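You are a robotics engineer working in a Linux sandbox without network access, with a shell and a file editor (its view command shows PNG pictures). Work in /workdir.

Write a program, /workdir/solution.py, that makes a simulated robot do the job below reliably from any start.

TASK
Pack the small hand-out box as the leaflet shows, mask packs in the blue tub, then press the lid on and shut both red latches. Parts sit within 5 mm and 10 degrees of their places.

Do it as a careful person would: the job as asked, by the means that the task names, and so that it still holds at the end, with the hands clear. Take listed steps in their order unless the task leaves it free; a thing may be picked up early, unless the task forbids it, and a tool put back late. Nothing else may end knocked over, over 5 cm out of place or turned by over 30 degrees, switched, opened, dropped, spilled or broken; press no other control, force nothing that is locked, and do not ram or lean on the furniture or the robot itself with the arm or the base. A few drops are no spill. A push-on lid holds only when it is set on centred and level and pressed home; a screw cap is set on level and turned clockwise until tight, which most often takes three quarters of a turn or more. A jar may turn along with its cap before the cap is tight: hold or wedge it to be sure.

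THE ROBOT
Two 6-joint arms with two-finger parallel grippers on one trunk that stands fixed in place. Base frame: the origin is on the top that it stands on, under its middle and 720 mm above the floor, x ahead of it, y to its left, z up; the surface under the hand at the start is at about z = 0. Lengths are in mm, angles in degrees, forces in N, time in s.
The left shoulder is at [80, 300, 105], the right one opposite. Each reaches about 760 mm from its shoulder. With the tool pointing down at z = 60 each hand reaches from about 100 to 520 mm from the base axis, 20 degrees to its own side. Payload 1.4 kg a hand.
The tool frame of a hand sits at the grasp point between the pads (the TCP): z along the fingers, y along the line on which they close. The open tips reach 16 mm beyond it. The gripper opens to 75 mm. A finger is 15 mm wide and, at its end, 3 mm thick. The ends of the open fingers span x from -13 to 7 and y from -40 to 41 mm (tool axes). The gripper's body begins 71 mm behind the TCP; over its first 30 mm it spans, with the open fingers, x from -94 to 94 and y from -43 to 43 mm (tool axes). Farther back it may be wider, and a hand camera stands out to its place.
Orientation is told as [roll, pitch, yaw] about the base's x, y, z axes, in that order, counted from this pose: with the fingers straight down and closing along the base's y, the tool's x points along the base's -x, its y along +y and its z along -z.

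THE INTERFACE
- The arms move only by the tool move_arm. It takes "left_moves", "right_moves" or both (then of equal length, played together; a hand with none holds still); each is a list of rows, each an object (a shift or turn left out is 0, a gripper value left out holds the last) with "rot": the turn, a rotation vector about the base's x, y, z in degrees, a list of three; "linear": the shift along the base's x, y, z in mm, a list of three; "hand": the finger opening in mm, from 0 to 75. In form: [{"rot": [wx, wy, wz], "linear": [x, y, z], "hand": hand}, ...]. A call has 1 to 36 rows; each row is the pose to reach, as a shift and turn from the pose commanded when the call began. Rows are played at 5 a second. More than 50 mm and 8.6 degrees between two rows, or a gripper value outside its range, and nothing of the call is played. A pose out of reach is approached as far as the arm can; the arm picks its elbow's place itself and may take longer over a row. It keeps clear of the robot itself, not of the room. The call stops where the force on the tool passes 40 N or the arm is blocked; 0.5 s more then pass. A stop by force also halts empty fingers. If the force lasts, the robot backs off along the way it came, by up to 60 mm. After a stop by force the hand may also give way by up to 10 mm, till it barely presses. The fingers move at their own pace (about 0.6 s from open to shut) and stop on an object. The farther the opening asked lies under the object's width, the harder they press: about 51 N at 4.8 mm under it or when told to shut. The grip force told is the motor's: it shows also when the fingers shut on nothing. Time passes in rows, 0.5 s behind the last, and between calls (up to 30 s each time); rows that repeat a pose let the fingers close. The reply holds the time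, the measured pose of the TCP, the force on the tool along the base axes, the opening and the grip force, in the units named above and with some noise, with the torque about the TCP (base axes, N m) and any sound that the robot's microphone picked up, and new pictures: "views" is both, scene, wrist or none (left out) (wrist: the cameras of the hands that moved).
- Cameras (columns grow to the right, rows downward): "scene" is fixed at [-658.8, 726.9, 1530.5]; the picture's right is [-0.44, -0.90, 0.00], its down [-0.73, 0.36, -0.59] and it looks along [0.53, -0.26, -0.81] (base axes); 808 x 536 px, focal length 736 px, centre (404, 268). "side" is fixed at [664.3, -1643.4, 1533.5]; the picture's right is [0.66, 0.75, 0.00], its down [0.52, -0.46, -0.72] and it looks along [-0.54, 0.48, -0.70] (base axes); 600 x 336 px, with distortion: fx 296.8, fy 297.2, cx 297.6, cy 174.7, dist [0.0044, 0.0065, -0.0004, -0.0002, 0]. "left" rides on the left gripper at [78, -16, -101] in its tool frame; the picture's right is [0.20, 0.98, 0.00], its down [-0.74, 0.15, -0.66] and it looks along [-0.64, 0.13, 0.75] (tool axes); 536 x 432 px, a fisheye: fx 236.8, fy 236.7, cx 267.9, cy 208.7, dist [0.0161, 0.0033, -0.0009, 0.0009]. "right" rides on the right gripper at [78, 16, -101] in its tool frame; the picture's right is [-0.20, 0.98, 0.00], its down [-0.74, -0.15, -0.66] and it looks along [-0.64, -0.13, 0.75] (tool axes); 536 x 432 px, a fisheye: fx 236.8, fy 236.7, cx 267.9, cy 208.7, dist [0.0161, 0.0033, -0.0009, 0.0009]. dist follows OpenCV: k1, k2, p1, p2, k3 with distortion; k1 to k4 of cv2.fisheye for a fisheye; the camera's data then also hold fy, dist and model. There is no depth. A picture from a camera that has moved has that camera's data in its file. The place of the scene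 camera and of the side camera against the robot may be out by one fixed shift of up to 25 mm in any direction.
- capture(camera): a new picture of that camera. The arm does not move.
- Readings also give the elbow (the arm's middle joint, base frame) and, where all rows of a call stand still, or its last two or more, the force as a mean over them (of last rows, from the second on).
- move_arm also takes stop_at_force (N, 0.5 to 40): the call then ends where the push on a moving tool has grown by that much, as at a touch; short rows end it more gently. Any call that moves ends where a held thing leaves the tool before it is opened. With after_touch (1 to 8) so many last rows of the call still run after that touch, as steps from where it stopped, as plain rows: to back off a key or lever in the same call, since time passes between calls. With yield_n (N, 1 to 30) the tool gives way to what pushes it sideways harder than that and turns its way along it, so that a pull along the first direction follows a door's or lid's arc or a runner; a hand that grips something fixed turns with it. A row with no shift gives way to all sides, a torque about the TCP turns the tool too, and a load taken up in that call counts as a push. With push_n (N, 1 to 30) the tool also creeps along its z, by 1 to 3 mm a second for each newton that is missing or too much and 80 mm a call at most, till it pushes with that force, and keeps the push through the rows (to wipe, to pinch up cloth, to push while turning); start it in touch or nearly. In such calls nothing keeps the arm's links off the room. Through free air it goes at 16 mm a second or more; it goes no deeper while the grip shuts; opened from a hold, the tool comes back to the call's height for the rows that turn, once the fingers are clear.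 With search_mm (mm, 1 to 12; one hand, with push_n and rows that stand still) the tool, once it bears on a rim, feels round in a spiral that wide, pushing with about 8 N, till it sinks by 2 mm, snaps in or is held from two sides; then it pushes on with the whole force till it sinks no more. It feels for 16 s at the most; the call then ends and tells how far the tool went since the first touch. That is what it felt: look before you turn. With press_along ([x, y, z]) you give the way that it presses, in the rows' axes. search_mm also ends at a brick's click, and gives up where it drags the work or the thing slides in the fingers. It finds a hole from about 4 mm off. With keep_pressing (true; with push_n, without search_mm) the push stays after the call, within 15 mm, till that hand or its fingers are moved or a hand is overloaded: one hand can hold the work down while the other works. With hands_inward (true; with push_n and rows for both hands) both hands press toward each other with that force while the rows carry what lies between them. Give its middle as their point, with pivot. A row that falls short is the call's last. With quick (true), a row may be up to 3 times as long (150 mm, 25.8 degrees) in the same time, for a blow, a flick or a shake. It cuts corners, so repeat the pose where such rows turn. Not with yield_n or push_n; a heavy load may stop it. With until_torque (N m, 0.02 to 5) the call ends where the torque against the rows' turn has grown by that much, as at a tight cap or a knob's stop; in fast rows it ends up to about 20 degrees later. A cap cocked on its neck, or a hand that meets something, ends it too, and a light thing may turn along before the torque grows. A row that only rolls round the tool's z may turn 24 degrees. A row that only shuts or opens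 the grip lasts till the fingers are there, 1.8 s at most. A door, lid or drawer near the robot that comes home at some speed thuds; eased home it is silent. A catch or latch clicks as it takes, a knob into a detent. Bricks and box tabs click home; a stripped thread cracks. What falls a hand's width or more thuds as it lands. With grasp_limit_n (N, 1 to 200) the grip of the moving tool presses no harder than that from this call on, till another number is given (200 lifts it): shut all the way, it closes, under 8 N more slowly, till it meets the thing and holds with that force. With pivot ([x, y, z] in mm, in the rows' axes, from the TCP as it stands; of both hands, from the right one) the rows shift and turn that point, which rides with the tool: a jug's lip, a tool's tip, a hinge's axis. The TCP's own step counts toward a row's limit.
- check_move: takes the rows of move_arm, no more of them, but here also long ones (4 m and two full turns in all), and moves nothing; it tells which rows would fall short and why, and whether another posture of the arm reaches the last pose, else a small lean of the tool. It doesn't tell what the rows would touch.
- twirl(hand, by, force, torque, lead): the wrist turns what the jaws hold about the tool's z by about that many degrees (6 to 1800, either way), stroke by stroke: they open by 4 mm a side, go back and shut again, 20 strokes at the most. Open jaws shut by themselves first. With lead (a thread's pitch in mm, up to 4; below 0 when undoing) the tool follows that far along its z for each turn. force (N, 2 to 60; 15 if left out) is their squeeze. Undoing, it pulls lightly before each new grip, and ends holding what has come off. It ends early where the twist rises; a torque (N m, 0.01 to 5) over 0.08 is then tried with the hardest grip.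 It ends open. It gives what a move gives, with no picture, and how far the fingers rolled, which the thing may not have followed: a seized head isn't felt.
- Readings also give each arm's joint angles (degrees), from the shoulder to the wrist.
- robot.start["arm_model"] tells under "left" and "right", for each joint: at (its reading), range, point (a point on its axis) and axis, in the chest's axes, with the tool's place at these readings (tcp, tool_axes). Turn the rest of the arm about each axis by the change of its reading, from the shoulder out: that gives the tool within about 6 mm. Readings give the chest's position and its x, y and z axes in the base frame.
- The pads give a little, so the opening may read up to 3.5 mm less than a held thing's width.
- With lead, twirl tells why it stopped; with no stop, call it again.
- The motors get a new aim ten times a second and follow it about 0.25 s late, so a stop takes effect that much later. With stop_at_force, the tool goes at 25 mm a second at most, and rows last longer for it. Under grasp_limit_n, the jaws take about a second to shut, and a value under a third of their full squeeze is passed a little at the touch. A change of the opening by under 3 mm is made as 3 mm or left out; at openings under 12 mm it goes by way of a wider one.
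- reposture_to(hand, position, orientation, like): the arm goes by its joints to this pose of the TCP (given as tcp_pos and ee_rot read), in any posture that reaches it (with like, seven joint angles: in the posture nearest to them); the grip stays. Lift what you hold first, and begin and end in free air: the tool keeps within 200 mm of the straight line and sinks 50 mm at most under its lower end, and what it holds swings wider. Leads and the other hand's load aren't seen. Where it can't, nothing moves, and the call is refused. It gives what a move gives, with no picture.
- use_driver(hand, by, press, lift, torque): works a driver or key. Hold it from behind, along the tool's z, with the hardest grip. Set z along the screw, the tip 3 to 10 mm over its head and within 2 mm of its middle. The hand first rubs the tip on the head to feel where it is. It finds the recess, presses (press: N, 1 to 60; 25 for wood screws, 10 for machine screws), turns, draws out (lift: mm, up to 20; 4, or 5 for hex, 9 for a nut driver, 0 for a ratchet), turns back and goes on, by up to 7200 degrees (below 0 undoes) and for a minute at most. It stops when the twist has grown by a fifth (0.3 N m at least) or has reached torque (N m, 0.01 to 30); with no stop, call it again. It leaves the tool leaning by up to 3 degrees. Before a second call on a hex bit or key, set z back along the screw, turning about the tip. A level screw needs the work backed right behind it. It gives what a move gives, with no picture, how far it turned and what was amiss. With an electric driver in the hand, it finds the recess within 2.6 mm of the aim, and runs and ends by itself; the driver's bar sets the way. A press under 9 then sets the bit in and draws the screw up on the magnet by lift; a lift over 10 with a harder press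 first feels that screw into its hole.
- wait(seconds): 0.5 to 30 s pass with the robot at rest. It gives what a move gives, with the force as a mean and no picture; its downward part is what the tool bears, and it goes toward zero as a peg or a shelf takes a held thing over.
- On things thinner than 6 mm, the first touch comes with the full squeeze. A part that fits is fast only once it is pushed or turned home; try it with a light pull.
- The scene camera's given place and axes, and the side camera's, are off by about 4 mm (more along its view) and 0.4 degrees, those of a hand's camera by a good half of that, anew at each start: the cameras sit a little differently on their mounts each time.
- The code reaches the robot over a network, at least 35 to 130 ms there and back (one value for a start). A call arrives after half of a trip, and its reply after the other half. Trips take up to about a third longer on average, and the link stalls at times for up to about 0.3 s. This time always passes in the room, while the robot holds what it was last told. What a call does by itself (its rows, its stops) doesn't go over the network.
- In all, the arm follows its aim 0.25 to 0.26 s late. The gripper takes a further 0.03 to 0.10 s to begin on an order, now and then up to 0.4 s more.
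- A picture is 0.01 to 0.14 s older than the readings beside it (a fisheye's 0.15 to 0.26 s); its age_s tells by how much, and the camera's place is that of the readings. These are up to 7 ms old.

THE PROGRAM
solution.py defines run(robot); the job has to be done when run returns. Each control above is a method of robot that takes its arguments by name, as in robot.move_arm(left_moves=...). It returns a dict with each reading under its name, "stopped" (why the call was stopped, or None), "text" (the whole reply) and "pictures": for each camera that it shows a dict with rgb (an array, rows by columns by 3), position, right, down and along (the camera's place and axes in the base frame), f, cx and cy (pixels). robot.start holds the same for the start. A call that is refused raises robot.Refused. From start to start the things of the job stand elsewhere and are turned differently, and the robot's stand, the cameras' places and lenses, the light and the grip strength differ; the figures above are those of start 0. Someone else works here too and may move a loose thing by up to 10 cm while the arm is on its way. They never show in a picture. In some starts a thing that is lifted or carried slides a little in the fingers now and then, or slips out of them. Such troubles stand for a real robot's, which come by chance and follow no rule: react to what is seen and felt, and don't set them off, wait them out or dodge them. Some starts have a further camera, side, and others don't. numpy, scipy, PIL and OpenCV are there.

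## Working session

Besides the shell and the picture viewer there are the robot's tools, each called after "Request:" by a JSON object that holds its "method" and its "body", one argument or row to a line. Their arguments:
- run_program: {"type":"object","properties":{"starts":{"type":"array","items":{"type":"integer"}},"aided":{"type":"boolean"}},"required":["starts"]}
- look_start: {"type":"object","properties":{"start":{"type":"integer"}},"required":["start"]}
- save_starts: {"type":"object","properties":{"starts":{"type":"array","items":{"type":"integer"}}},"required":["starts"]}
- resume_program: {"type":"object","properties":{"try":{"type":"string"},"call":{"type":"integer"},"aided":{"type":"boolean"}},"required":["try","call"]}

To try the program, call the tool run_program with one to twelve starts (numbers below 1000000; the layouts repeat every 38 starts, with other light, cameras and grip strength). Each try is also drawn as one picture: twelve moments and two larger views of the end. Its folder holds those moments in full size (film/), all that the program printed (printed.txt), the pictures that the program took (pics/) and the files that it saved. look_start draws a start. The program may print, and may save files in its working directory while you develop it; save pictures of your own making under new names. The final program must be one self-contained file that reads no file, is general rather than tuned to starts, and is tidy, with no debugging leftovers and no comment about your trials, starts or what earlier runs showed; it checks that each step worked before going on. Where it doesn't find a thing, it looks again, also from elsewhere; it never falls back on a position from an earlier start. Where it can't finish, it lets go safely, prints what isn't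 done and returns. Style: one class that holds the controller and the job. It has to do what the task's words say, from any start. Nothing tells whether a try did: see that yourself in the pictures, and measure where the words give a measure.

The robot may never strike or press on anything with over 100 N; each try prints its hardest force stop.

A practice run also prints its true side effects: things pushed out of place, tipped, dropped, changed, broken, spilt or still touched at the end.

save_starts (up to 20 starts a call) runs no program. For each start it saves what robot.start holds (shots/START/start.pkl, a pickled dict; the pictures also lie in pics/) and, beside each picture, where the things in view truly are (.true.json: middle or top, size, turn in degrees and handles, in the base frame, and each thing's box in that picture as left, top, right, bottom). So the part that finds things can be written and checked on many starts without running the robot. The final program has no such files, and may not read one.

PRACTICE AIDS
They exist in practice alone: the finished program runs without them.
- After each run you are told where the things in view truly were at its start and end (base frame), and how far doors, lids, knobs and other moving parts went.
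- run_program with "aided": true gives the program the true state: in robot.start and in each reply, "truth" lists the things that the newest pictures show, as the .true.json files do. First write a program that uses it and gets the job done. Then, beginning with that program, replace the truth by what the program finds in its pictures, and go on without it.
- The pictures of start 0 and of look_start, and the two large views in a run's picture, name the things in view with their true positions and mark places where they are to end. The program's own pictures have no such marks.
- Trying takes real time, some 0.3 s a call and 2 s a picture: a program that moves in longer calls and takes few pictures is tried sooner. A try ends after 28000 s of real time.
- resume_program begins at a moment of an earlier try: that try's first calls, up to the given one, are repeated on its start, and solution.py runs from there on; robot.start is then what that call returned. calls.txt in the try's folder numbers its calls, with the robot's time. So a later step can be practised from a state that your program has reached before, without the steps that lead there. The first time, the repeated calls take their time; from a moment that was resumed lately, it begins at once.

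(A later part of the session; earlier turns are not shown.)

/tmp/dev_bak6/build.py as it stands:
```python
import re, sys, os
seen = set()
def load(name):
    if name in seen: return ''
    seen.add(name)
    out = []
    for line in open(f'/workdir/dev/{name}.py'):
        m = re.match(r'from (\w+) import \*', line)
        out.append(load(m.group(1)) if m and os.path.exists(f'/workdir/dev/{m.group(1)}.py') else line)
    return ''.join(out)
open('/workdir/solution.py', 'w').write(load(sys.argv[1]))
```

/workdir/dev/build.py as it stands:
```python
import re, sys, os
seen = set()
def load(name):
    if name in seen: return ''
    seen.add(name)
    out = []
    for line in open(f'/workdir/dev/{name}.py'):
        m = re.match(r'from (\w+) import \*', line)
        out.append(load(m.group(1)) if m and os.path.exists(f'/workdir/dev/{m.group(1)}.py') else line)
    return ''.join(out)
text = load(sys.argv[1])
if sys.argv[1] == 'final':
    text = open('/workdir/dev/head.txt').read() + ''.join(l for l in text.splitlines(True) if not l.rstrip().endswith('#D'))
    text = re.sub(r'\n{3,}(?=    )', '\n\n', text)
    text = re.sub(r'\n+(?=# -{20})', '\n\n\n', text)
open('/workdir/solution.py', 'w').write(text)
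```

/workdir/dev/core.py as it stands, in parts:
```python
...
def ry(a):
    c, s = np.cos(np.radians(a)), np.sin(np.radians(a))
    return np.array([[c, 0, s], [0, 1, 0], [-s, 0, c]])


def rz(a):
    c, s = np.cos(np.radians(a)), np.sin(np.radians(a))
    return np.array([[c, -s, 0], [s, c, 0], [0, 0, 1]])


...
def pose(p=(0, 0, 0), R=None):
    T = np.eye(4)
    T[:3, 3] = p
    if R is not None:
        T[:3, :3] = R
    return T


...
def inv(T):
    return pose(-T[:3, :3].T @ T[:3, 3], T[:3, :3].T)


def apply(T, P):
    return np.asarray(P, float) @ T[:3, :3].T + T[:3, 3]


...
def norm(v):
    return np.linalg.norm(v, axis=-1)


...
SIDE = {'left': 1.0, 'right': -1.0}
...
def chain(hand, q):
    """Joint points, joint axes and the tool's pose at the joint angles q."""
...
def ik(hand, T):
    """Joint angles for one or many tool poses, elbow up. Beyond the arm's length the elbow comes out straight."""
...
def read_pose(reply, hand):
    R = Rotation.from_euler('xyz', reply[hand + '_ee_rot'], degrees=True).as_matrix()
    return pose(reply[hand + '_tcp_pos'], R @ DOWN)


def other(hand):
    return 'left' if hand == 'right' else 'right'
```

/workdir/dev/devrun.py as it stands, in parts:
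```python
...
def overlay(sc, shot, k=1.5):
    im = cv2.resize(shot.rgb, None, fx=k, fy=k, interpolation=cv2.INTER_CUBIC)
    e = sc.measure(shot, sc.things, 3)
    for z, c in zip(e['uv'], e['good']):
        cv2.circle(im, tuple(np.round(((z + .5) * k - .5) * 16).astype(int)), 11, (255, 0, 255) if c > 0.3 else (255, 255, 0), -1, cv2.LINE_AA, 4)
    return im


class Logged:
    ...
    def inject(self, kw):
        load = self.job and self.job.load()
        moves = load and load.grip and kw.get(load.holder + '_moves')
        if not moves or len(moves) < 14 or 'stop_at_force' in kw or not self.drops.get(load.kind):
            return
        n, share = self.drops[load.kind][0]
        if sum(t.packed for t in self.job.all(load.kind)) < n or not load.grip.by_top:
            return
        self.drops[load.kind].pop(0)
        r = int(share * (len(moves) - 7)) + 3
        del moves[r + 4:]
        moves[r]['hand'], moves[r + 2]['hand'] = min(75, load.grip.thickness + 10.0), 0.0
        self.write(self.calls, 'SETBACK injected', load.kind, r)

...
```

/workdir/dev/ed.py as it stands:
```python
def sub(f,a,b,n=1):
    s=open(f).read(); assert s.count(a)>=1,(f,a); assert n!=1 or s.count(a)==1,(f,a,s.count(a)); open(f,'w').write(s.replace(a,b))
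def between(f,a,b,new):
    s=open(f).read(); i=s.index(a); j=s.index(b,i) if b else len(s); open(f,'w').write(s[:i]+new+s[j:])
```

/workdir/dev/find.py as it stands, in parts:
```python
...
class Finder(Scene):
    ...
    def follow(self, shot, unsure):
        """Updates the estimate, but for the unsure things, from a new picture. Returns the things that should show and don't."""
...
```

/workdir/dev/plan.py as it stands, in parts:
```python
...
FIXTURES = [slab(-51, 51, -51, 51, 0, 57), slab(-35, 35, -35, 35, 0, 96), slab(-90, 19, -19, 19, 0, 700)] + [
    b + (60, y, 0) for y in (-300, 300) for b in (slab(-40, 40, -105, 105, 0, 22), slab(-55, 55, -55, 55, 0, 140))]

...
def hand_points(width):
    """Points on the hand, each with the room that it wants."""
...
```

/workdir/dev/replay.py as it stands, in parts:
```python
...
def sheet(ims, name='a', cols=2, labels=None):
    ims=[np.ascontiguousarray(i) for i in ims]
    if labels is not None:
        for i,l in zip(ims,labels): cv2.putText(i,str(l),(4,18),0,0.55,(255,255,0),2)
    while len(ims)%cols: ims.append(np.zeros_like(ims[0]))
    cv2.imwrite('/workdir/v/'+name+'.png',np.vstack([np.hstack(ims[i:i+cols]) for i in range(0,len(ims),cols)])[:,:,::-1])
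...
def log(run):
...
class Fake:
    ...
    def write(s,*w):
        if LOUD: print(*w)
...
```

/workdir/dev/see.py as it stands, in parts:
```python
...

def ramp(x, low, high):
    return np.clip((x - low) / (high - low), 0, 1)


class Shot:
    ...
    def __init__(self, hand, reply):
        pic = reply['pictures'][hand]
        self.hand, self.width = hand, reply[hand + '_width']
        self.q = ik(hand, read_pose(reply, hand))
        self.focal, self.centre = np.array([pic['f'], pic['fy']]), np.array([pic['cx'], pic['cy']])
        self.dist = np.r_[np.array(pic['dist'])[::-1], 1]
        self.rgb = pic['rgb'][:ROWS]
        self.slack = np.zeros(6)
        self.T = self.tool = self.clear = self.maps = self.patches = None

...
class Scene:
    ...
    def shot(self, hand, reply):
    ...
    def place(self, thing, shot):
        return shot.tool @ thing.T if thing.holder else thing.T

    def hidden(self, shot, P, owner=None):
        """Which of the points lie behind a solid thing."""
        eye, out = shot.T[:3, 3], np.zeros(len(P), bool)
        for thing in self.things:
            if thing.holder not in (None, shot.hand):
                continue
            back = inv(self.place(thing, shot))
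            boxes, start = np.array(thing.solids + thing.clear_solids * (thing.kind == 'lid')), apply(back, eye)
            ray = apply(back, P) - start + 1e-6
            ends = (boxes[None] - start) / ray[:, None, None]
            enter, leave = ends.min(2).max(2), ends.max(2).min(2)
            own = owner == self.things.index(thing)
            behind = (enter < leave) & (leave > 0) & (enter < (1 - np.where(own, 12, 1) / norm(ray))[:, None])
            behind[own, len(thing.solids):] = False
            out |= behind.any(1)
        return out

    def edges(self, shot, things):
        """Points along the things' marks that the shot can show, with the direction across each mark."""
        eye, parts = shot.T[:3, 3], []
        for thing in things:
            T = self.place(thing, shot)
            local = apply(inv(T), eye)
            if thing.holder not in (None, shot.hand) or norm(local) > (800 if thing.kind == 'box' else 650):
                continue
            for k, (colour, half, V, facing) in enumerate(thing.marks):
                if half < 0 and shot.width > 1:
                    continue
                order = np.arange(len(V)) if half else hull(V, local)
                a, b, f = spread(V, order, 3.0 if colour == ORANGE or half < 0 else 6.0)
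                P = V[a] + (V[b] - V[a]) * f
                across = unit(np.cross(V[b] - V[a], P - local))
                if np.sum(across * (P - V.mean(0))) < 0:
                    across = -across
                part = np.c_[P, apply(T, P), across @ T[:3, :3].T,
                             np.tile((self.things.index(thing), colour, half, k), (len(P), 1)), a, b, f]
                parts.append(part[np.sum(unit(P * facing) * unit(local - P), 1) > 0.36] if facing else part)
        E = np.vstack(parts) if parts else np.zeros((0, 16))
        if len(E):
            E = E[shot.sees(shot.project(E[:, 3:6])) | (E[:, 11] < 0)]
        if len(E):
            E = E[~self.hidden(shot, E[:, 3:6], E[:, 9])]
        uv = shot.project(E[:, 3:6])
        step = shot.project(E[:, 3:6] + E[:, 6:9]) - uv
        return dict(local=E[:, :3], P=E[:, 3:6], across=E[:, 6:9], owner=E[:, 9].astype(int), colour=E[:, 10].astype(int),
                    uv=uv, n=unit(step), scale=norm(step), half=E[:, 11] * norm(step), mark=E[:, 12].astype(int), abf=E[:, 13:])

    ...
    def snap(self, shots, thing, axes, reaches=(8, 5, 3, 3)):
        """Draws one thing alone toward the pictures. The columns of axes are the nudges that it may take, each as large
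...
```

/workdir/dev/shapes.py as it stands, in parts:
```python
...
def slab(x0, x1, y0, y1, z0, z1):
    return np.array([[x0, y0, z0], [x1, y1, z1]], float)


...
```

```bash
cd /workdir/dev; cat > t44.py <<'E'
from replay import *
import os
runs=[os.path.basename(f) for f in sorted(glob.glob('/workdir/runs/02[1-9]_*')+glob.glob('/workdir/runs/03*'))]
stops,ok=[],[]
for run in runs:
    try: L=log(run)
    except Exception as e: continue
    for n,(name,kw,r) in L.items():
        for hand in SIDE:
            if hand+'_moves' not in kw: continue
            T=read_pose(r,hand); pts=hand_points(r[hand+'_width']); P=apply(T,pts[:,:3])
            d=np.hypot(P[:,0]-60,np.abs(P[:,1])-300)-pts[:,3]; k=np.argmin(d)
            row=(round(d[k]),run,n,hand,T[:3,3].round(),pts[k],ik(hand,T).round())
            if "robot's body" in r['text']: stops.append(row)
            else: ok.append(row)
for s in stops: print(*s)
print()
last=None
for s in sorted(ok,key=lambda r:r[0])[:60]:
    if last!=(s[1],s[2]//15): print(*s)
    last=(s[1],s[2]//15)
E
python3 t44.py
```

```text
7 021_start0 60 left [122. 424. 117.] [  80.  -14. -103.   22.] [-62. -39. 132.  68.  90.  -4.]
5 021_start0 62 left [122. 423. 117.] [  80.  -14. -103.   22.] [-62. -40. 132.  68.  90.  -4.]
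7 021_start0 64 left [121. 424. 117.] [  80.  -14. -103.   22.] [-62. -39. 132.  68.  90.  -4.]
59 029_start50 166 right [ 160. -254.   73.] [ -44.    0. -165.   48.] [ 33. -39. 141.  77. 110.  88.]
58 029_start50 167 right [ 160. -254.   73.] [ -44.    0. -165.   48.] [ 33. -40. 141.  77. 110.  88.]
58 029_start50 168 right [ 160. -254.   73.] [ -44.    0. -165.   48.] [ 33. -40. 141.  77. 110.  88.]
60 029_start53 182 right [ 243. -362.   74.] [  80.   14. -103.   22.] [-34. -29. 139.  49.  66. -22.]
60 029_start53 183 right [ 243. -362.   74.] [  80.   14. -103.   22.] [-34. -29. 139.  49.  66. -22.]
60 029_start53 184 right [ 244. -362.   73.] [  80.   14. -103.   22.] [-34. -29. 140.  49.  66. -22.]
60 029_start53 189 right [ 243. -362.   75.] [  80.   14. -103.   22.] [-34. -28. 139.  50.  66. -22.]
60 029_start53 190 right [ 243. -362.   75.] [  80.   14. -103.   22.] [-34. -28. 139.  50.  66. -22.]
59 029_start53 191 right [ 243. -362.   75.] [  80.   14. -103.   22.] [-34. -28. 139.  50.  66. -22.]

3 021_start0 59 left [122. 421. 172.] [  80.  -14. -103.   22.] [-62. -37. 118.  79.  90.  -4.]
9 021_start0 63 left [124. 428. 147.] [  80.  -14. -103.   22.] [-62. -38. 125.  73.  90.  -4.]
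9 023_start9 301 right [ 187. -377.  231.] [  80.   14. -103.   22.] [-30. -34. 103.  84.  90.  -4.]
10 021_start0 65 left [124. 428. 145.] [  80.  -14. -103.   22.] [-62. -38. 125.  73.  90.  -4.]
10 022_start3 341 right [ 191. -368.  227.] [  80.  -14. -103.   22.] [-24. -34. 104.  84.  95.   4.]
12 021_start0 61 left [126. 431. 146.] [  80.  -14. -103.   22.] [-62. -37. 125.  72.  90.  -4.]
13 023_start22 20 right [ 194. -378.  237.] [  80.   14. -103.   22.] [-28. -35. 103.  82.  91.  -3.]
13 029_start51 144 right [ 195. -377.  236.] [  80.   14. -103.   22.] [-27. -34. 103.  82.  92.  -3.]
14 027_start45 335 right [ 197. -374.  234.] [  80.  -14. -103.   22.] [-26. -34. 104.  82.  93.   5.]
14 028_start42 241 left [146. 429. 237.] [  80.  -14. -103.   22.] [-56. -33. 102.  83.  89.  -4.]
14 029_start54 272 right [ 193. -387.  244.] [  80.   14. -103.   22.] [-31. -35. 102.  81.  90.  -7.]
15 022_start9 329 right [ 194. -373.  230.] [  80.   14. -103.   22.] [-28. -33. 103.  84.  90.  -1.]
15 029_start54 222 left [158. 417. 234.] [  80.   14. -103.   22.] [-49. -32. 102.  85.  92.   2.]
16 022_start3 303 right [ 193. -371.  223.] [  80.  -14. -103.   22.] [-25. -32. 104.  84.  94.   2.]
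16 022_start9 20 right [ 197. -370.  228.] [  80.  -14. -103.   22.] [-27. -33. 104.  83.  91.   2.]
16 027_start39 20 right [ 195. -374.  230.] [  80.  -14. -103.   22.] [-26. -33. 104.  83.  93.   1.]
16 027_start39 307 right [ 197. -377.  234.] [  80.   14. -103.   22.] [-27. -33. 103.  82.  92.  -3.]
16 027_start42 410 right [ 194. -383.  236.] [  80.   14. -103.   22.] [-33. -34. 103.  82.  88.  -3.]
16 028_start42 303 left [146. 431. 234.] [  80.  -14. -103.   22.] [-55. -33. 103.  83.  90.  -3.]
16 029_start51 295 right [ 196. -380.  237.] [  80.   14. -103.   22.] [-27. -33. 102.  83.  93.  -4.]
16 029_start54 20 right [ 194. -391.  244.] [  80.   14. -103.   22.] [-34. -36. 103.  80.  88.  -8.]
17 022_start3 158 left [146. 436. 238.] [  80.  -14. -103.   22.] [-59. -34. 103.  81.  87.  -7.]
17 025_start22 270 right [ 199. -384.  243.] [  80.   14. -103.   22.] [-29. -34. 102.  81.  91.  -6.]
17 026_start9 338 left [167. 414. 231.] [  80.   14. -103.   22.] [-46. -32. 103.  83.  93.   7.]
17 027_start42 11 left [162. 417. 229.] [  80.   14. -103.   22.] [-49. -32. 103.  83.  91.   2.]
17 027_start42 173 left [151. 428. 233.] [  80.  -14. -103.   22.] [-54. -34. 104.  82.  90.  -2.]
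17 027_start42 242 right [ 194. -382.  237.] [  80.   14. -103.   22.] [-32. -34. 103.  82.  89.  -2.]
17 027_start42 298 right [ 195. -381.  235.] [  80.   14. -103.   22.] [-32. -34. 103.  82.  89.  -2.]
17 027_start42 335 right [ 194. -383.  234.] [  80.   14. -103.   22.] [-33. -34. 103.  82.  89.  -2.]
17 027_start45 20 right [ 198. -375.  234.] [  80.  -14. -103.   22.] [-28. -33. 103.  83.  92.   3.]
17 027_start45 244 right [ 198. -376.  238.] [  80.  -14. -103.   22.] [-26. -34. 103.  82.  93.   3.]
17 027_start46 11 left [163. 416. 230.] [  80.   14. -103.   22.] [-48. -32. 103.  83.  91.   3.]
17 028_start42 263 left [146. 432. 234.] [  80.  -14. -103.   22.] [-56. -33. 103.  82.  90.  -4.]
17 028_start42 290 right [ 193. -386.  236.] [  80.   14. -103.   22.] [-33. -34. 103.  82.  89.  -3.]
17 028_start42 364 left [148. 434. 239.] [  80.  -14. -103.   22.] [-55. -34. 102.  82.  91.  -4.]
17 029_start51 20 right [ 197. -379.  236.] [  80.   14. -103.   22.] [-28. -34. 103.  82.  91.  -3.]
17 029_start51 114 left [154. 426. 235.] [  80.  -14. -103.   22.] [-53. -33. 103.  83.  89.  -3.]
17 029_start51 191 right [ 197. -381.  237.] [  80.   14. -103.   22.] [-27. -33. 102.  83.  92.  -4.]
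17 029_start51 213 right [ 196. -383.  231.] [  80.   14. -103.   22.] [-29. -33. 104.  82.  91.  -5.]
17 029_start51 347 right [ 196. -380.  232.] [  80.   14. -103.   22.] [-27. -33. 103.  82.  93.  -3.]
17 029_start54 187 right [ 194. -392.  245.] [  80.   14. -103.   22.] [-34. -35. 102.  80.  88. -10.]
17 029_start54 334 right [ 198. -386.  244.] [  80.   14. -103.   22.] [-30. -35. 102.  81.  90.  -5.]
18 021_start0 11 left [163. 418. 229.] [  80.   14. -103.   22.] [-49. -32. 103.  83.  91.   3.]
18 021_start6 11 left [163. 418. 228.] [  80.   14. -103.   22.] [-49. -32. 104.  83.  91.   3.]
18 022_start3 20 right [ 198. -370.  223.] [  80.  -14. -103.   22.] [-25. -31. 104.  84.  93.   4.]
18 022_start3 201 right [ 198. -371.  225.] [  80.  -14. -103.   22.] [-23. -32. 104.  84.  95.   4.]
18 022_start3 359 left [150. 436. 241.] [  80.  -14. -103.   22.] [-58. -35. 103.  80.  87.  -8.]
18 022_start9 11 left [161. 419. 230.] [  80.   14. -103.   22.] [-49. -32. 103.  83.  91.   2.]
18 023_start22 11 left [163. 418. 230.] [  80.   14. -103.   22.] [-49. -32. 103.  83.  91.   2.]
18 023_start22 240 right [ 200. -383.  244.] [  80.   14. -103.   22.] [-29. -35. 102.  81.  91.  -5.]
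18 026_start9 263 right [ 196. -381.  229.] [  80.   14. -103.   22.] [-31. -33. 104.  82.  88.  -6.]
18 027_start39 11 left [162. 418. 229.] [  80.   14. -103.   22.] [-49. -32. 103.  83.  91.   3.]
18 027_start42 279 right [ 195. -382.  234.] [  80.   14. -103.   22.] [-31. -34. 104.  82.  90.  -1.]
18 027_start42 354 right [ 195. -383.  237.] [  80.   14. -103.   22.] [-32. -33. 102.  82.  89.  -2.]
18 027_start45 11 left [162. 418. 229.] [  80.   14. -103.   22.] [-49. -32. 103.  83.  91.   3.]
18 029_start48 206 right [ 198. -381.  241.] [  80.   14. -103.   22.] [-31. -33. 102.  82.  89.  -4.]
18 029_start54 99 left [159. 419. 229.] [  80.  -14. -103.   22.] [-49. -33. 104.  83.  91.   0.]
19 022_start3 11 left [164. 418. 230.] [  80.   14. -103.   22.] [-49. -32. 103.  83.  91.   3.]
19 023_start9 11 left [161. 419. 230.] [  80.   14. -103.   22.] [-49. -32. 103.  83.  91.   2.]
19 023_start9 20 right [ 195. -377.  228.] [  80.   14. -103.   22.] [-29. -32. 104.  83.  90.  -1.]
```

```bash
cd /workdir/dev; cat > /tmp/e4.py <<'E'
from ed import *
between('see.py', "    def hidden(self, shot, P, owner=None):", "    def edges(self, shot, things):", '''    def hidden(self, shot, P, owner):
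        """Which of the points lie behind the other arm or a solid thing. Each is on the thing that owner tells."""
        eye = shot.T[:3, 3]
        out = np.any([behind(eye, P, T, blocks, 1).any(1) for T, blocks in shot.limbs], 0)
        for k, thing in enumerate(self.things):
            if thing.holder in (None, shot.hand):
                blocks = thing.solids + thing.clear_solids * (thing.kind == 'lid')
                covered = behind(eye, P, self.place(thing, shot), blocks, np.where(owner == k, 12, 1))
                covered[owner == k, len(thing.solids):] = False
                out |= covered.any(1)
        return out

''')
sub('see.py', '''def ramp(x, low, high):''', '''def behind(eye, P, T, blocks, spare):
    """For each point and each of the blocks at T: whether the block hides it, with so much to spare."""
    start = apply(inv(T), eye)
    ray = apply(inv(T), P) - start + 1e-6
    ends = (np.array(blocks)[None] - start) / ray[:, None, None]
    enter, leave = ends.min(2).max(2), ends.max(2).min(2)
    return (enter < leave) & (leave > 0) & (enter < (1 - spare / norm(ray))[:, None])


def ramp(x, low, high):''')
sub('see.py', """        self.q = ik(hand, read_pose(reply, hand))
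""", """        self.q = ik(hand, read_pose(reply, hand))
        self.limbs = limbs(other(hand), read_pose(reply, other(hand)))
""")
open('shapes.py','a').write('''

def limbs(hand, tool):
    """The parts of an arm with its tool at a pose, each as a pose and blocks."""
    q = ik(hand, tool)
    points, R = chain(hand, q)[0], rz(-SIDE[hand] * q[0])
    return [(pose(points[1], R @ ry(q[1])), [slab(-45, 45, -50, 50, -45, 305)]),
            (pose(points[2], R @ ry(q[1] + q[2] - 90)), [slab(-40, 285, -45, 45, -20, 100)]),
            (tool, [slab(-70, 10, -50, 50, -60, -20), slab(-100, 100, -50, 50, -130, -60), slab(-95, 5, -50, 50, -260, -130)])]
''')
sub('plan.py', "slab(-55, 55, -55, 55, 0, 140))]", "slab(-62, 62, -62, 62, 0, 160))]")
E
PYTHONPATH=. python3 /tmp/e4.py; grep -n "hidden(" *.py | grep -v "^t[0-9]"; cat > t45.py <<'E'
from replay import *
ims=[]
for run,n in (('029_start51',198),('029_start51',199),('028_start42',188),('028_start42',234)):
    try: sc,shots=snap(run,n)
    except Exception as e: print(run,n,e); continue
    s=shots[0]; lost=sc.follow(s,())
    print([(t.kind,round(a,2),round(b)) for t,(a,b) in s.shares.items()],len(lost))
    ims.append(overlay(sc,s))
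sheet(ims)
E
ls ../runs/028_start42/snap | sed -n 8,40p | tr '\n' ' '; python3 t45.py
```

```text
see.py:288:    def hidden(self, shot, P, owner):
see.py:324:            E = E[~self.hidden(shot, E[:, 3:6], E[:, 9])]
171.pkl 173.pkl 174.pkl 175.pkl 177.pkl 178.pkl 179.pkl 180.pkl 182.pkl 183.pkl 187.pkl 188.pkl 189.pkl 202.pkl 203.pkl 210.pkl 211.pkl 212.pkl 217.pkl 218.pkl 225.pkl 226.pkl 227.pkl 232.pkl 234.pkl 235.pkl 242.pkl 243.pkl 247.pkl 249.pkl 250.pkl 254.pkl 255.pkl [('box', np.float64(0.53), 65), ('wipes', np.float64(1.0), 1), ('bottle', np.float64(0.9), 25), ('bottle', np.float64(0.88), 29), ('bottle', np.float64(0.73), 19), ('bottle', np.float64(0.87), 30), ('wipes', np.float64(0.84), 41)] 0
[('box', np.float64(0.55), 72), ('wipes', np.float64(0.0), 1), ('wipes', np.float64(1.0), 1), ('bottle', np.float64(0.9), 25), ('bottle', np.float64(0.89), 30), ('bottle', np.float64(0.66), 14), ('bottle', np.float64(0.87), 31), ('wipes', np.float64(0.95), 38)] 0
[('box', np.float64(0.83), 83), ('tub', np.float64(0.68), 26), ('mask', np.float64(0.08), 8), ('mask', np.float64(1.0), 24), ('mask', np.float64(0.97), 19), ('mask', np.float64(0.69), 28), ('mask', np.float64(0.74), 15), ('wipes', np.float64(0.66), 27), ('wipes', np.float64(0.69), 35), ('wipes', np.float64(1.0), 5), ('bottle', np.float64(0.86), 20), ('bottle', np.float64(0.82), 24), ('bottle', np.float64(0.97), 13), ('bottle', np.float64(0.51), 7), ('wipes', np.float64(0.89), 49), ('wipes', np.float64(0.91), 27)] 0
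[('box', np.float64(0.9), 124), ('tub', np.float64(0.78), 77), ('mask', np.float64(0.89), 31), ('mask', np.float64(0.92), 32), ('mask', np.float64(0.94), 27), ('mask', np.float64(1.0), 32), ('mask', np.float64(0.87), 32), ('wipes', np.float64(0.94), 20), ('wipes', np.float64(0.66), 17), ('wipes', np.float64(0.91), 9), ('bottle', np.float64(0.81), 28), ('bottle', np.float64(0.85), 29), ('wipes', np.float64(0.6), 12), ('wipes', np.float64(0.84), 47)] 0
```

View /workdir/v/a.png

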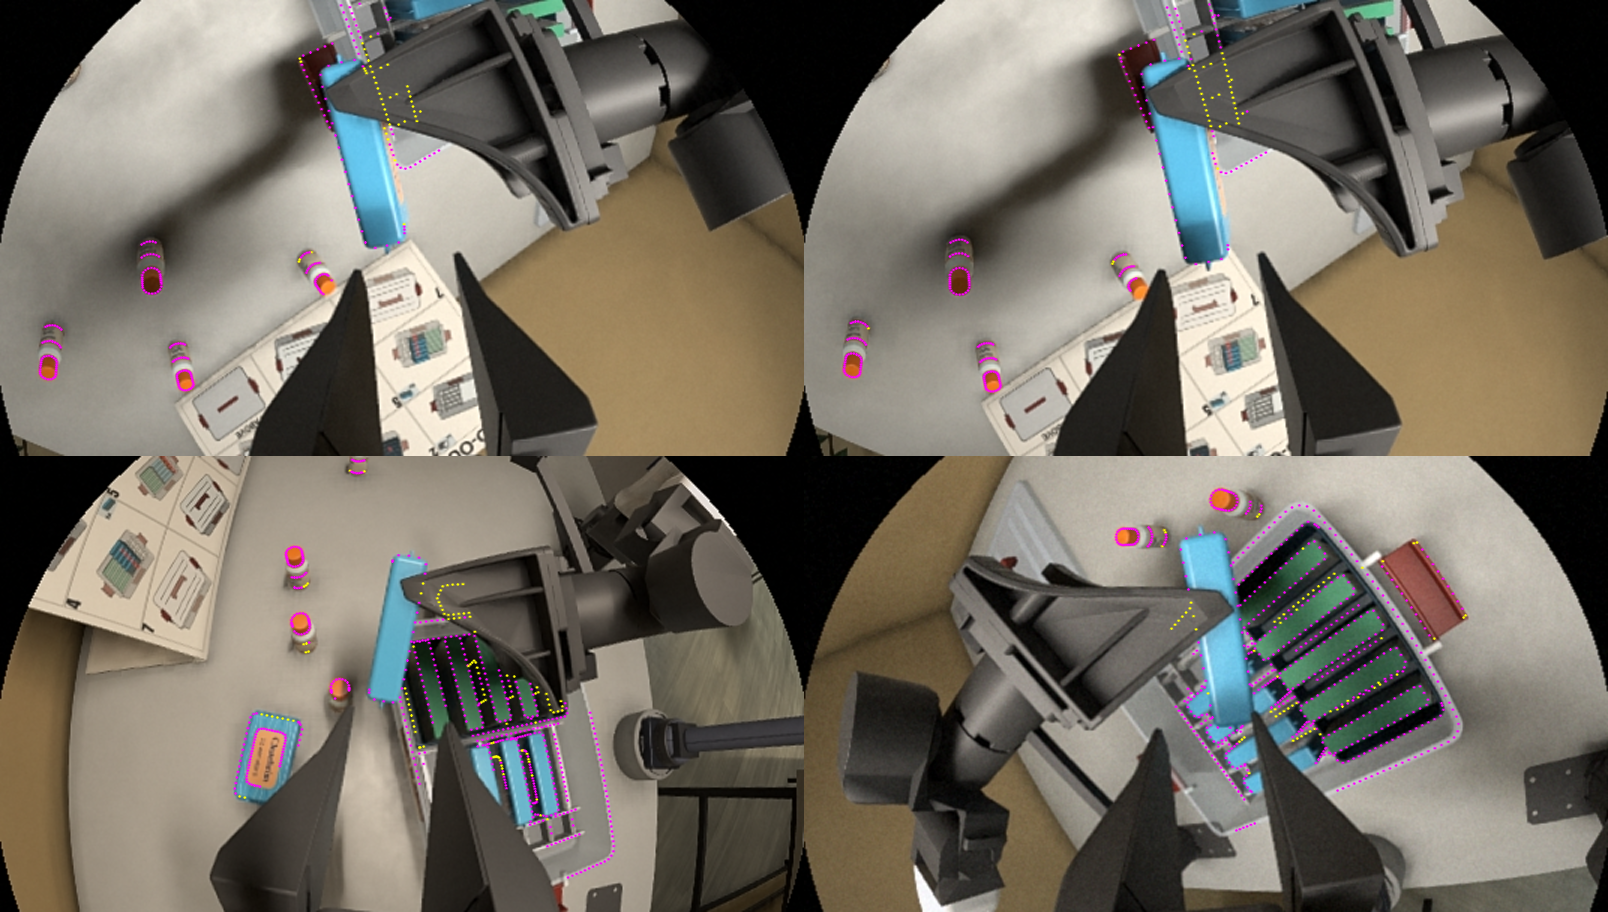

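```bash
cd /workdir/dev; cat > /tmp/e5.py <<'E'
from ed import *
sub('shapes.py', """            (tool, [slab(-70, 10, -50, 50, -60, -20), slab(-100, 100, -50, 50, -130, -60), slab(-95, 5, -50, 50, -260, -130)])]""",
"""            (tool, [slab(-32, 10, -38, 38, -20, 2), slab(-70, 10, -50, 50, -60, -20),
                    slab(-100, 100, -50, 50, -130, -60), slab(-95, 5, -50, 50, -260, -130)])]""")
sub('devrun.py', "        r = int(share * (len(moves) - 7)) + 3\n", "        share = np.random.default_rng().random() if share is None else share\n        r = int(share * (len(moves) - 7)) + 3\n")
E
PYTHONPATH=. python3 /tmp/e5.py; python3 build.py devrun; echo '{"minutes": 45, "drops": {"mask": [[2,null]], "wipes": [[2,null]], "bottle": [[2,null]]}}' > conf.json
```

```text
(no output)
```

Request:
{"method": "run_program", "body": {
  "starts": [56,57,58,59],
  "aided": true
}}

```text
start 56: the program ran to its end; ended at 676 s after 247 calls; force stops 6, the hardest at 85 N; side effects: none; picture: runs/030_start56/film.png
truly, at the start (base frame, mm): hand-out box middle [280.0, -106.0, 38.0], turned 178.0 degrees; mask tub middle [642.0, -19.0, 22.0], turned 173.0 degrees; face mask pack middle [351.0, 76.0, 28.0], turned 20.0 degrees; pocket wipes pack middle [385.0, -373.0, 28.0], turned 169.0 degrees; pocket gel bottle middle [307.0, -284.0, 33.0], turned -13.0 degrees; face mask pack middle [277.0, 199.0, 28.0], turned 5.0 degrees; pocket wipes pack middle [126.0, -485.0, 28.0], turned -131.0 degrees; pocket gel bottle middle [509.0, -292.0, 33.0], turned -56.0 degrees; face mask pack middle [338.0, 243.0, 28.0], turned 0.0 degrees; pocket wipes pack middle [513.0, -180.0, 28.0], turned 79.0 degrees; pocket gel bottle middle [538.0, -499.0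, 33.0], turned -89.0 degrees; face mask pack middle [343.0, 292.0, 28.0], turned -3.0 degrees; pocket wipes pack middle [221.0, -342.0, 28.0], turned -94.0 degrees; pocket gel bottle middle [518.0, -618.0, 33.0], turned -114.0 degrees; face mask pack middle [208.0, 311.0, 28.0], turned -173.0 degrees; pocket wipes pack middle [420.0, -613.0, 28.0], turned 54.0 degrees
truly, at the end (base frame, mm): hand-out box middle [280.0, -106.0, 38.0], turned 178.0 degrees; mask tub middle [642.0, -19.0, 22.0], turned 173.0 degrees; face mask pack middle [351.0, 76.0, 28.0], turned 20.0 degrees; pocket wipes pack middle [385.0, -373.0, 28.0], turned 169.0 degrees; pocket gel bottle middle [307.0, -284.0, 33.0], turned -13.0 degrees; face mask pack middle [277.0, 199.0, 28.0], turned 5.0 degrees; pocket wipes pack middle [126.0, -485.0, 28.0], turned -131.0 degrees; pocket gel bottle middle [509.0, -292.0, 33.0], turned -56.0 degrees; face mask pack middle [338.0, 243.0, 28.0], turned 0.0 degrees; pocket wipes pack middle [513.0, -180.0, 28.0], turned 79.0 degrees; pocket gel bottle middle [538.0, -499.0, 33.0], turned -89.0 degrees; face mask pack middle [343.0, 292.0, 28.0], turned -3.0 degrees; pocket wipes pack middle [221.0, -342.0, 28.0], turned -94.0 degrees; pocket gel bottle middle [518.0, -618.0, 33.0], turned -114.0 degrees; face mask pack middle [208.0, 311.0, 28.0], turned -173.0 degrees; pocket wipes pack middle [420.0, -613.0, 28.0], turned 54.0 degrees
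Setback: the left arm is hindered
Setback: the left arm is hindered
Setback: the left arm is hindered
Setback: the left arm is hindered
Setback: the left arm is hindered
Setback: the left arm is hindered
Setback: the left arm is hindered
Setback: the left arm is hindered
Setback: the left arm is hindered
Setback: the left arm is hindered
Setback: the left arm is hindered
Setback: the left arm is hindered
Setback: the left arm is hindered
Setback: the left arm is hindered
Setback: the left arm is hindered
Setback: the left arm is hindered
Setback: the left arm is hindered
Not done: tub, mask, mask, mask, mask, mask, wipes, wipes, wipes, wipes, wipes, bottle, bottle, bottle, bottle, bottle, lid, latch, latch

start 57: the program ran to its end; ended at 858 s after 245 calls; force stops 0; side effects: none; picture: runs/030_start57/film.png
truly, at the start (base frame, mm): hand-out box middle [264.0, 137.0, 38.0], turned -95.0 degrees; mask tub middle [565.0, 207.0, 22.0], turned 86.0 degrees; face mask pack middle [105.0, 438.0, 28.0], turned -69.0 degrees; pocket wipes pack middle [390.0, -119.0, 28.0], turned 109.0 degrees; pocket gel bottle middle [465.0, -14.0, 33.0], turned -8.0 degrees; face mask pack middle [326.0, 356.0, 28.0], turned 14.0 degrees; pocket wipes pack middle [260.0, -161.0, 28.0], turned -93.0 degrees; pocket gel bottle middle [433.0, 115.0, 33.0], turned 16.0 degrees; face mask pack middle [328.0, 425.0, 28.0], turned 25.0 degrees; pocket wipes pack middle [378.0, -267.0, 28.0], turned 106.0 degrees; pocket gel bottle middle [458.0, -221.0, 33.0], turned -42.0 degrees; face mask pack middle [401.0, 690.0, 28.0], turned -1.0 degrees; pocket wipes pack middle [322.0, -423.0, 28.0], turned -143.0 degrees; pocket gel bottle middle [449.0, -373.0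, 33.0], turned 87.0 degrees; face mask pack middle [316.0, 542.0, 28.0], turned 40.0 degrees; pocket wipes pack middle [200.0, -321.0, 28.0], turned 115.0 degrees
truly, at the end (base frame, mm): hand-out box middle [263.0, 138.0, 38.0], turned -95.0 degrees; mask tub middle [267.0, 219.0, 26.0], turned 84.0 degrees; face mask pack middle [232.0, 223.0, 36.0], turned 84.0 degrees; pocket wipes pack middle [390.0, -119.0, 28.0], turned 109.0 degrees; pocket gel bottle middle [465.0, -14.0, 33.0], turned -8.0 degrees; face mask pack middle [267.0, 219.0, 36.0], turned -96.0 degrees; pocket wipes pack middle [225.0, 110.0, 32.0], turned -95.0 degrees; pocket gel bottle middle [444.0, 122.0, 33.0], turned 18.0 degrees; face mask pack middle [300.0, 214.0, 36.0], turned -96.0 degrees; pocket wipes pack middle [378.0, -267.0, 28.0], turned 106.0 degrees; pocket gel bottle middle [458.0, -221.0, 33.0], turned -42.0 degrees; face mask pack middle [334.0, 214.0, 36.0], turned -96.0 degrees; pocket wipes pack middle [259.0, 103.0, 32.0], turned -95.0 degrees; pocket gel bottle middle [449.0, -373.0, 33.0], turned 87.0 degrees; face mask pack middle [198.0, 224.0, 36.0], turned 84.0 degrees; pocket wipes pack middle [329.0, 56.0, 50.0], turned -95.0 degrees
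Setback: a mask slipped out of the fingers
Setback: a wipes would not go in
Setback: a wipes slipped out of the fingers
Setback: a wipes is out of reach
Setback: a wipes is out of reach
Setback: a wipes is out of reach
Setback: a wipes is out of reach
Setback: a wipes is out of reach
Setback: a wipes is out of reach
Setback: a wipes is out of reach
Setback: a wipes is out of reach
Setback: a wipes is out of reach
Setback: a wipes is out of reach
Setback: a wipes is out of reach
Setback: a wipes is out of reach
Not done: wipes, wipes, wipes, bottle, bottle, bottle, bottle, bottle, lid, latch, latch

start 58: the program ran to its end; ended at 1713 s after 516 calls; force stops 0; side effects: none; picture: runs/030_start58/film.png
truly, at the start (base frame, mm): hand-out box middle [316.0, 189.0, 38.0], turned -98.0 degrees; mask tub middle [587.0, 245.0, 22.0], turned 155.0 degrees; face mask pack middle [223.0, 619.0, 28.0], turned -14.0 degrees; pocket wipes pack middle [226.0, -133.0, 28.0], turned 118.0 degrees; pocket gel bottle middle [371.0, -48.0, 33.0], turned 118.0 degrees; face mask pack middle [316.0, 430.0, 28.0], turned 4.0 degrees; pocket wipes pack middle [555.0, -9.0, 28.0], turned -94.0 degrees; pocket gel bottle middle [547.0, -274.0, 33.0], turned -159.0 degrees; face mask pack middle [240.0, 513.0, 28.0], turned -28.0 degrees; pocket wipes pack middle [523.0, -177.0, 28.0], turned 94.0 degrees; pocket gel bottle middle [399.0, -156.0, 33.0], turned 0.0 degrees; face mask pack middle [387.0, 544.0, 28.0], turned 63.0 degrees; pocket wipes pack middle [468.0, -333.0, 28.0], turned -69.0 degrees; pocket gel bottle middle [443.0, -90.0, 33.0], turned 124.0 degrees; face mask pack middle [328.0, 686.0, 28.0], turned 5.0 degrees; pocket wipes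 pack middle [248.0, -304.0, 28.0], turned 98.0 degrees
truly, at the end (base frame, mm): hand-out box middle [315.0, 192.0, 38.0], turned -97.0 degrees; mask tub middle [325.0, 273.0, 26.0], turned -98.0 degrees; face mask pack middle [257.0, 284.0, 36.0], turned -98.0 degrees; pocket wipes pack middle [277.0, 165.0, 32.0], turned 83.0 degrees; pocket gel bottle middle [370.0, 83.0, 37.0], turned 67.0 degrees; face mask pack middle [290.0, 280.0, 36.0], turned 82.0 degrees; pocket wipes pack middle [344.0, 153.0, 32.0], turned -98.0 degrees; pocket gel bottle middle [335.0, 87.0, 37.0], turned -73.0 degrees; face mask pack middle [324.0, 275.0, 36.0], turned 82.0 degrees; pocket wipes pack middle [244.0, 166.0, 32.0], turned 83.0 degrees; pocket gel bottle middle [234.0, 98.0, 37.0], turned 67.0 degrees; face mask pack middle [358.0, 270.0, 36.0], turned 82.0 degrees; pocket wipes pack middle [311.0, 162.0, 32.0], turned 83.0 degrees; pocket gel bottle middle [303.0, 90.0, 37.0], turned -68.0 degrees; face mask pack middle [392.0, 263.0, 36.0], turned 82.0 degrees; pocket wipes pack middle [378.0, 153.0, 32.0], turned 83.0 degrees
Setback: a mask slipped out of the fingers
Setback: a wipes would not go in
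Setback: a wipes slipped out of the fingers
Setback: not found: bottle
Setback: a bottle slipped out of the fingers
Setback: a bottle slipped out of the fingers
The box is packed and shut.

start 59: the program ran to its end; ended at 901 s after 225 calls; force stops 0; side effects: none; picture: runs/030_start59/film.png
truly, at the start (base frame, mm): hand-out box middle [340.0, 200.0, 38.0], turned -90.0 degrees; mask tub middle [586.0, 233.0, 22.0], turned 53.0 degrees; face mask pack middle [318.0, 402.0, 28.0], turned -6.0 degrees; pocket wipes pack middle [307.0, -314.0, 28.0], turned -15.0 degrees; pocket gel bottle middle [316.0, -174.0, 33.0], turned 138.0 degrees; face mask pack middle [306.0, 767.0, 28.0], turned -56.0 degrees; pocket wipes pack middle [316.0, -90.0, 28.0], turned -116.0 degrees; pocket gel bottle middle [378.0, -185.0, 33.0], turned -37.0 degrees; face mask pack middle [245.0, 542.0, 28.0], turned -7.0 degrees; pocket wipes pack middle [495.0, -162.0, 28.0], turned 70.0 degrees; pocket gel bottle middle [442.0, -77.0, 33.0], turned -179.0 degrees; face mask pack middle [384.0, 513.0, 28.0], turned -33.0 degrees; pocket wipes pack middle [182.0, -206.0, 28.0], turned 160.0 degrees; pocket gel bottle middle [402.0, 3.0, 33.0], turned -111.0 degrees; face mask pack middle [359.0, 653.0, 28.0], turned -143.0 degrees; pocket wipes pack middle [172.0, -45.0, 28.0], turned -86.0 degrees
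truly, at the end (base frame, mm): hand-out box middle [340.0, 200.0, 38.0], turned -90.0 degrees; mask tub middle [337.0, 281.0, 26.0], turned 90.0 degrees; face mask pack middle [405.0, 278.0, 36.0], turned -90.0 degrees; pocket wipes pack middle [307.0, -314.0, 28.0], turned -15.0 degrees; pocket gel bottle middle [316.0, -174.0, 33.0], turned 138.0 degrees; face mask pack middle [370.0, 279.0, 36.0], turned 89.0 degrees; pocket wipes pack middle [339.0, 168.0, 32.0], turned -90.0 degrees; pocket gel bottle middle [378.0, -185.0, 33.0], turned -37.0 degrees; face mask pack middle [302.0, 279.0, 36.0], turned -91.0 degrees; pocket wipes pack middle [495.0, -162.0, 28.0], turned 70.0 degrees; pocket gel bottle middle [442.0, -77.0, 33.0], turned -179.0 degrees; face mask pack middle [336.0, 279.0, 36.0], turned -91.0 degrees; pocket wipes pack middle [387.0, 170.0, 32.0], turned 90.0 degrees; pocket gel bottle middle [402.0, 3.0, 33.0], turned -111.0 degrees; face mask pack middle [269.0, 282.0, 36.0], turned 90.0 degrees; pocket wipes pack middle [305.0, 169.0, 32.0], turned -90.0 degrees
Setback: a mask slipped out of the fingers
Setback: not found: mask
Setback: a wipes slipped out of the fingers
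Setback: a wipes is out of reach
Setback: a wipes is out of reach
Setback: a wipes is out of reach
Setback: a wipes is out of reach
Setback: a wipes is out of reach
Setback: a wipes is out of reach
Setback: a wipes is out of reach
Setback: a wipes is out of reach
Setback: a wipes is out of reach
Setback: a wipes is out of reach
Setback: a wipes is out of reach
Setback: a wipes is out of reach
Setback: a wipes is out of reach
Setback: a wipes is out of reach
Not done: wipes, wipes, wipes, bottle, bottle, bottle, bottle, bottle, lid, latch, latch
```

```bash
cd /workdir/dev; cut -c1-230 ../runs/030_start56/notes.txt | head -40
```

```text
11 TEXT ['the left forearm leant on something, up to 29 N', 'stops so far: 1']
11 40 stop stopped in row 8 (left hand): the arm was blocked; the commanded pose is now the meas [139.9 104.9 -60.9 -21.6  10.9  17.6] [2.1, 1.4, 1.5]
12 TEXT ['stops so far: 1']
13 TEXT ['the left forearm leant on something, up to 22 N', 'stops so far: 2, the hardest at 40 N']
13 43 stop stopped in row 4 (left hand): the force on the tool passed its limit at 40 N (the rea [151.3 119.  -46.2 -17.6   6.   16.8] [1.0, 0.2, 0.8]
14 TEXT ['stops so far: 2, the hardest at 40 N']
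15 TEXT ['the left forearm leant on something, up to 42 N', 'stops so far: 3, the hardest at 40 N']
15 46 stop stopped in row 4 (left hand): the arm was blocked; the commanded pose is now the meas [158.1 128.5 -29.5 -15.1   2.6  16.5] [3.9, 2.4, 2.7]
16 TEXT ['the left forearm leant on something, up to 7 N', 'stops so far: 3, the hardest at 40 N']
16 47 SETBACK the left arm is hindered
17 TEXT ['stops so far: 3, the hardest at 40 N']
18 TEXT ['stops so far: 3, the hardest at 40 N']
19 TEXT ['stops so far: 3, the hardest at 40 N']
20 TEXT ['stops so far: 3, the hardest at 40 N']
21 TEXT ['stops so far: 3, the hardest at 40 N']
22 TEXT ['stops so far: 3, the hardest at 40 N']
23 TEXT ['stops so far: 3, the hardest at 40 N']
24 TEXT ['stops so far: 3, the hardest at 40 N']
25 TEXT ['stops so far: 3, the hardest at 40 N']
26 TEXT ['the left forearm leant on something, up to 52 N', 'stops so far: 4, the hardest at 40 N']
26 82 stop stopped in row 8 (left hand): the arm was blocked; the commanded pose is now the meas [143.6 106.8 -62.6 -21.   10.1  17.9] [3.8, 3.8, 2.1]
27 TEXT ['stops so far: 4, the hardest at 40 N']
28 TEXT ['the left forearm leant on something, up to 30 N', 'stops so far: 5, the hardest at 40 N']
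28 84 stop stopped in row 4 (left hand): the arm was blocked (forearm on something outside); the [151.4 117.8 -44.8 -18.    6.1  17.1] [3.8, 3.0, 2.4]
29 TEXT ['stops so far: 5, the hardest at 40 N']
30 TEXT ['the left forearm leant on something, up to 30 N', 'stops so far: 6, the hardest at 40 N']
30 87 stop stopped in row 4 (left hand): the arm was blocked; the commanded pose is now the meas [158.1 126.6 -27.4 -15.6   3.   16.7] [3.0, 1.9, 2.9]
31 TEXT ['stops so far: 6, the hardest at 40 N']
31 88 SETBACK the left arm is hindered
32 TEXT ['stops so far: 6, the hardest at 40 N']
33 TEXT ['stops so far: 6, the hardest at 40 N']
34 TEXT ['stops so far: 6, the hardest at 40 N']
35 TEXT ['stops so far: 6, the hardest at 40 N']
36 TEXT ['stops so far: 6, the hardest at 40 N']
37 TEXT ['stops so far: 6, the hardest at 40 N']
38 TEXT ['stops so far: 6, the hardest at 40 N']
39 TEXT ['stops so far: 6, the hardest at 40 N']
40 TEXT ['stops so far: 6, the hardest at 40 N']
41 TEXT ['the left forearm leant on something, up to 72 N', 'stops so far: 7, the hardest at 40 N']
41 123 stop stopped in row 8 (left hand): the arm was blocked; the commanded pose is now the meas [143.7 105.8 -63.6 -21.5  10.2  18.2] [3.6, 3.6, 1.9]
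```

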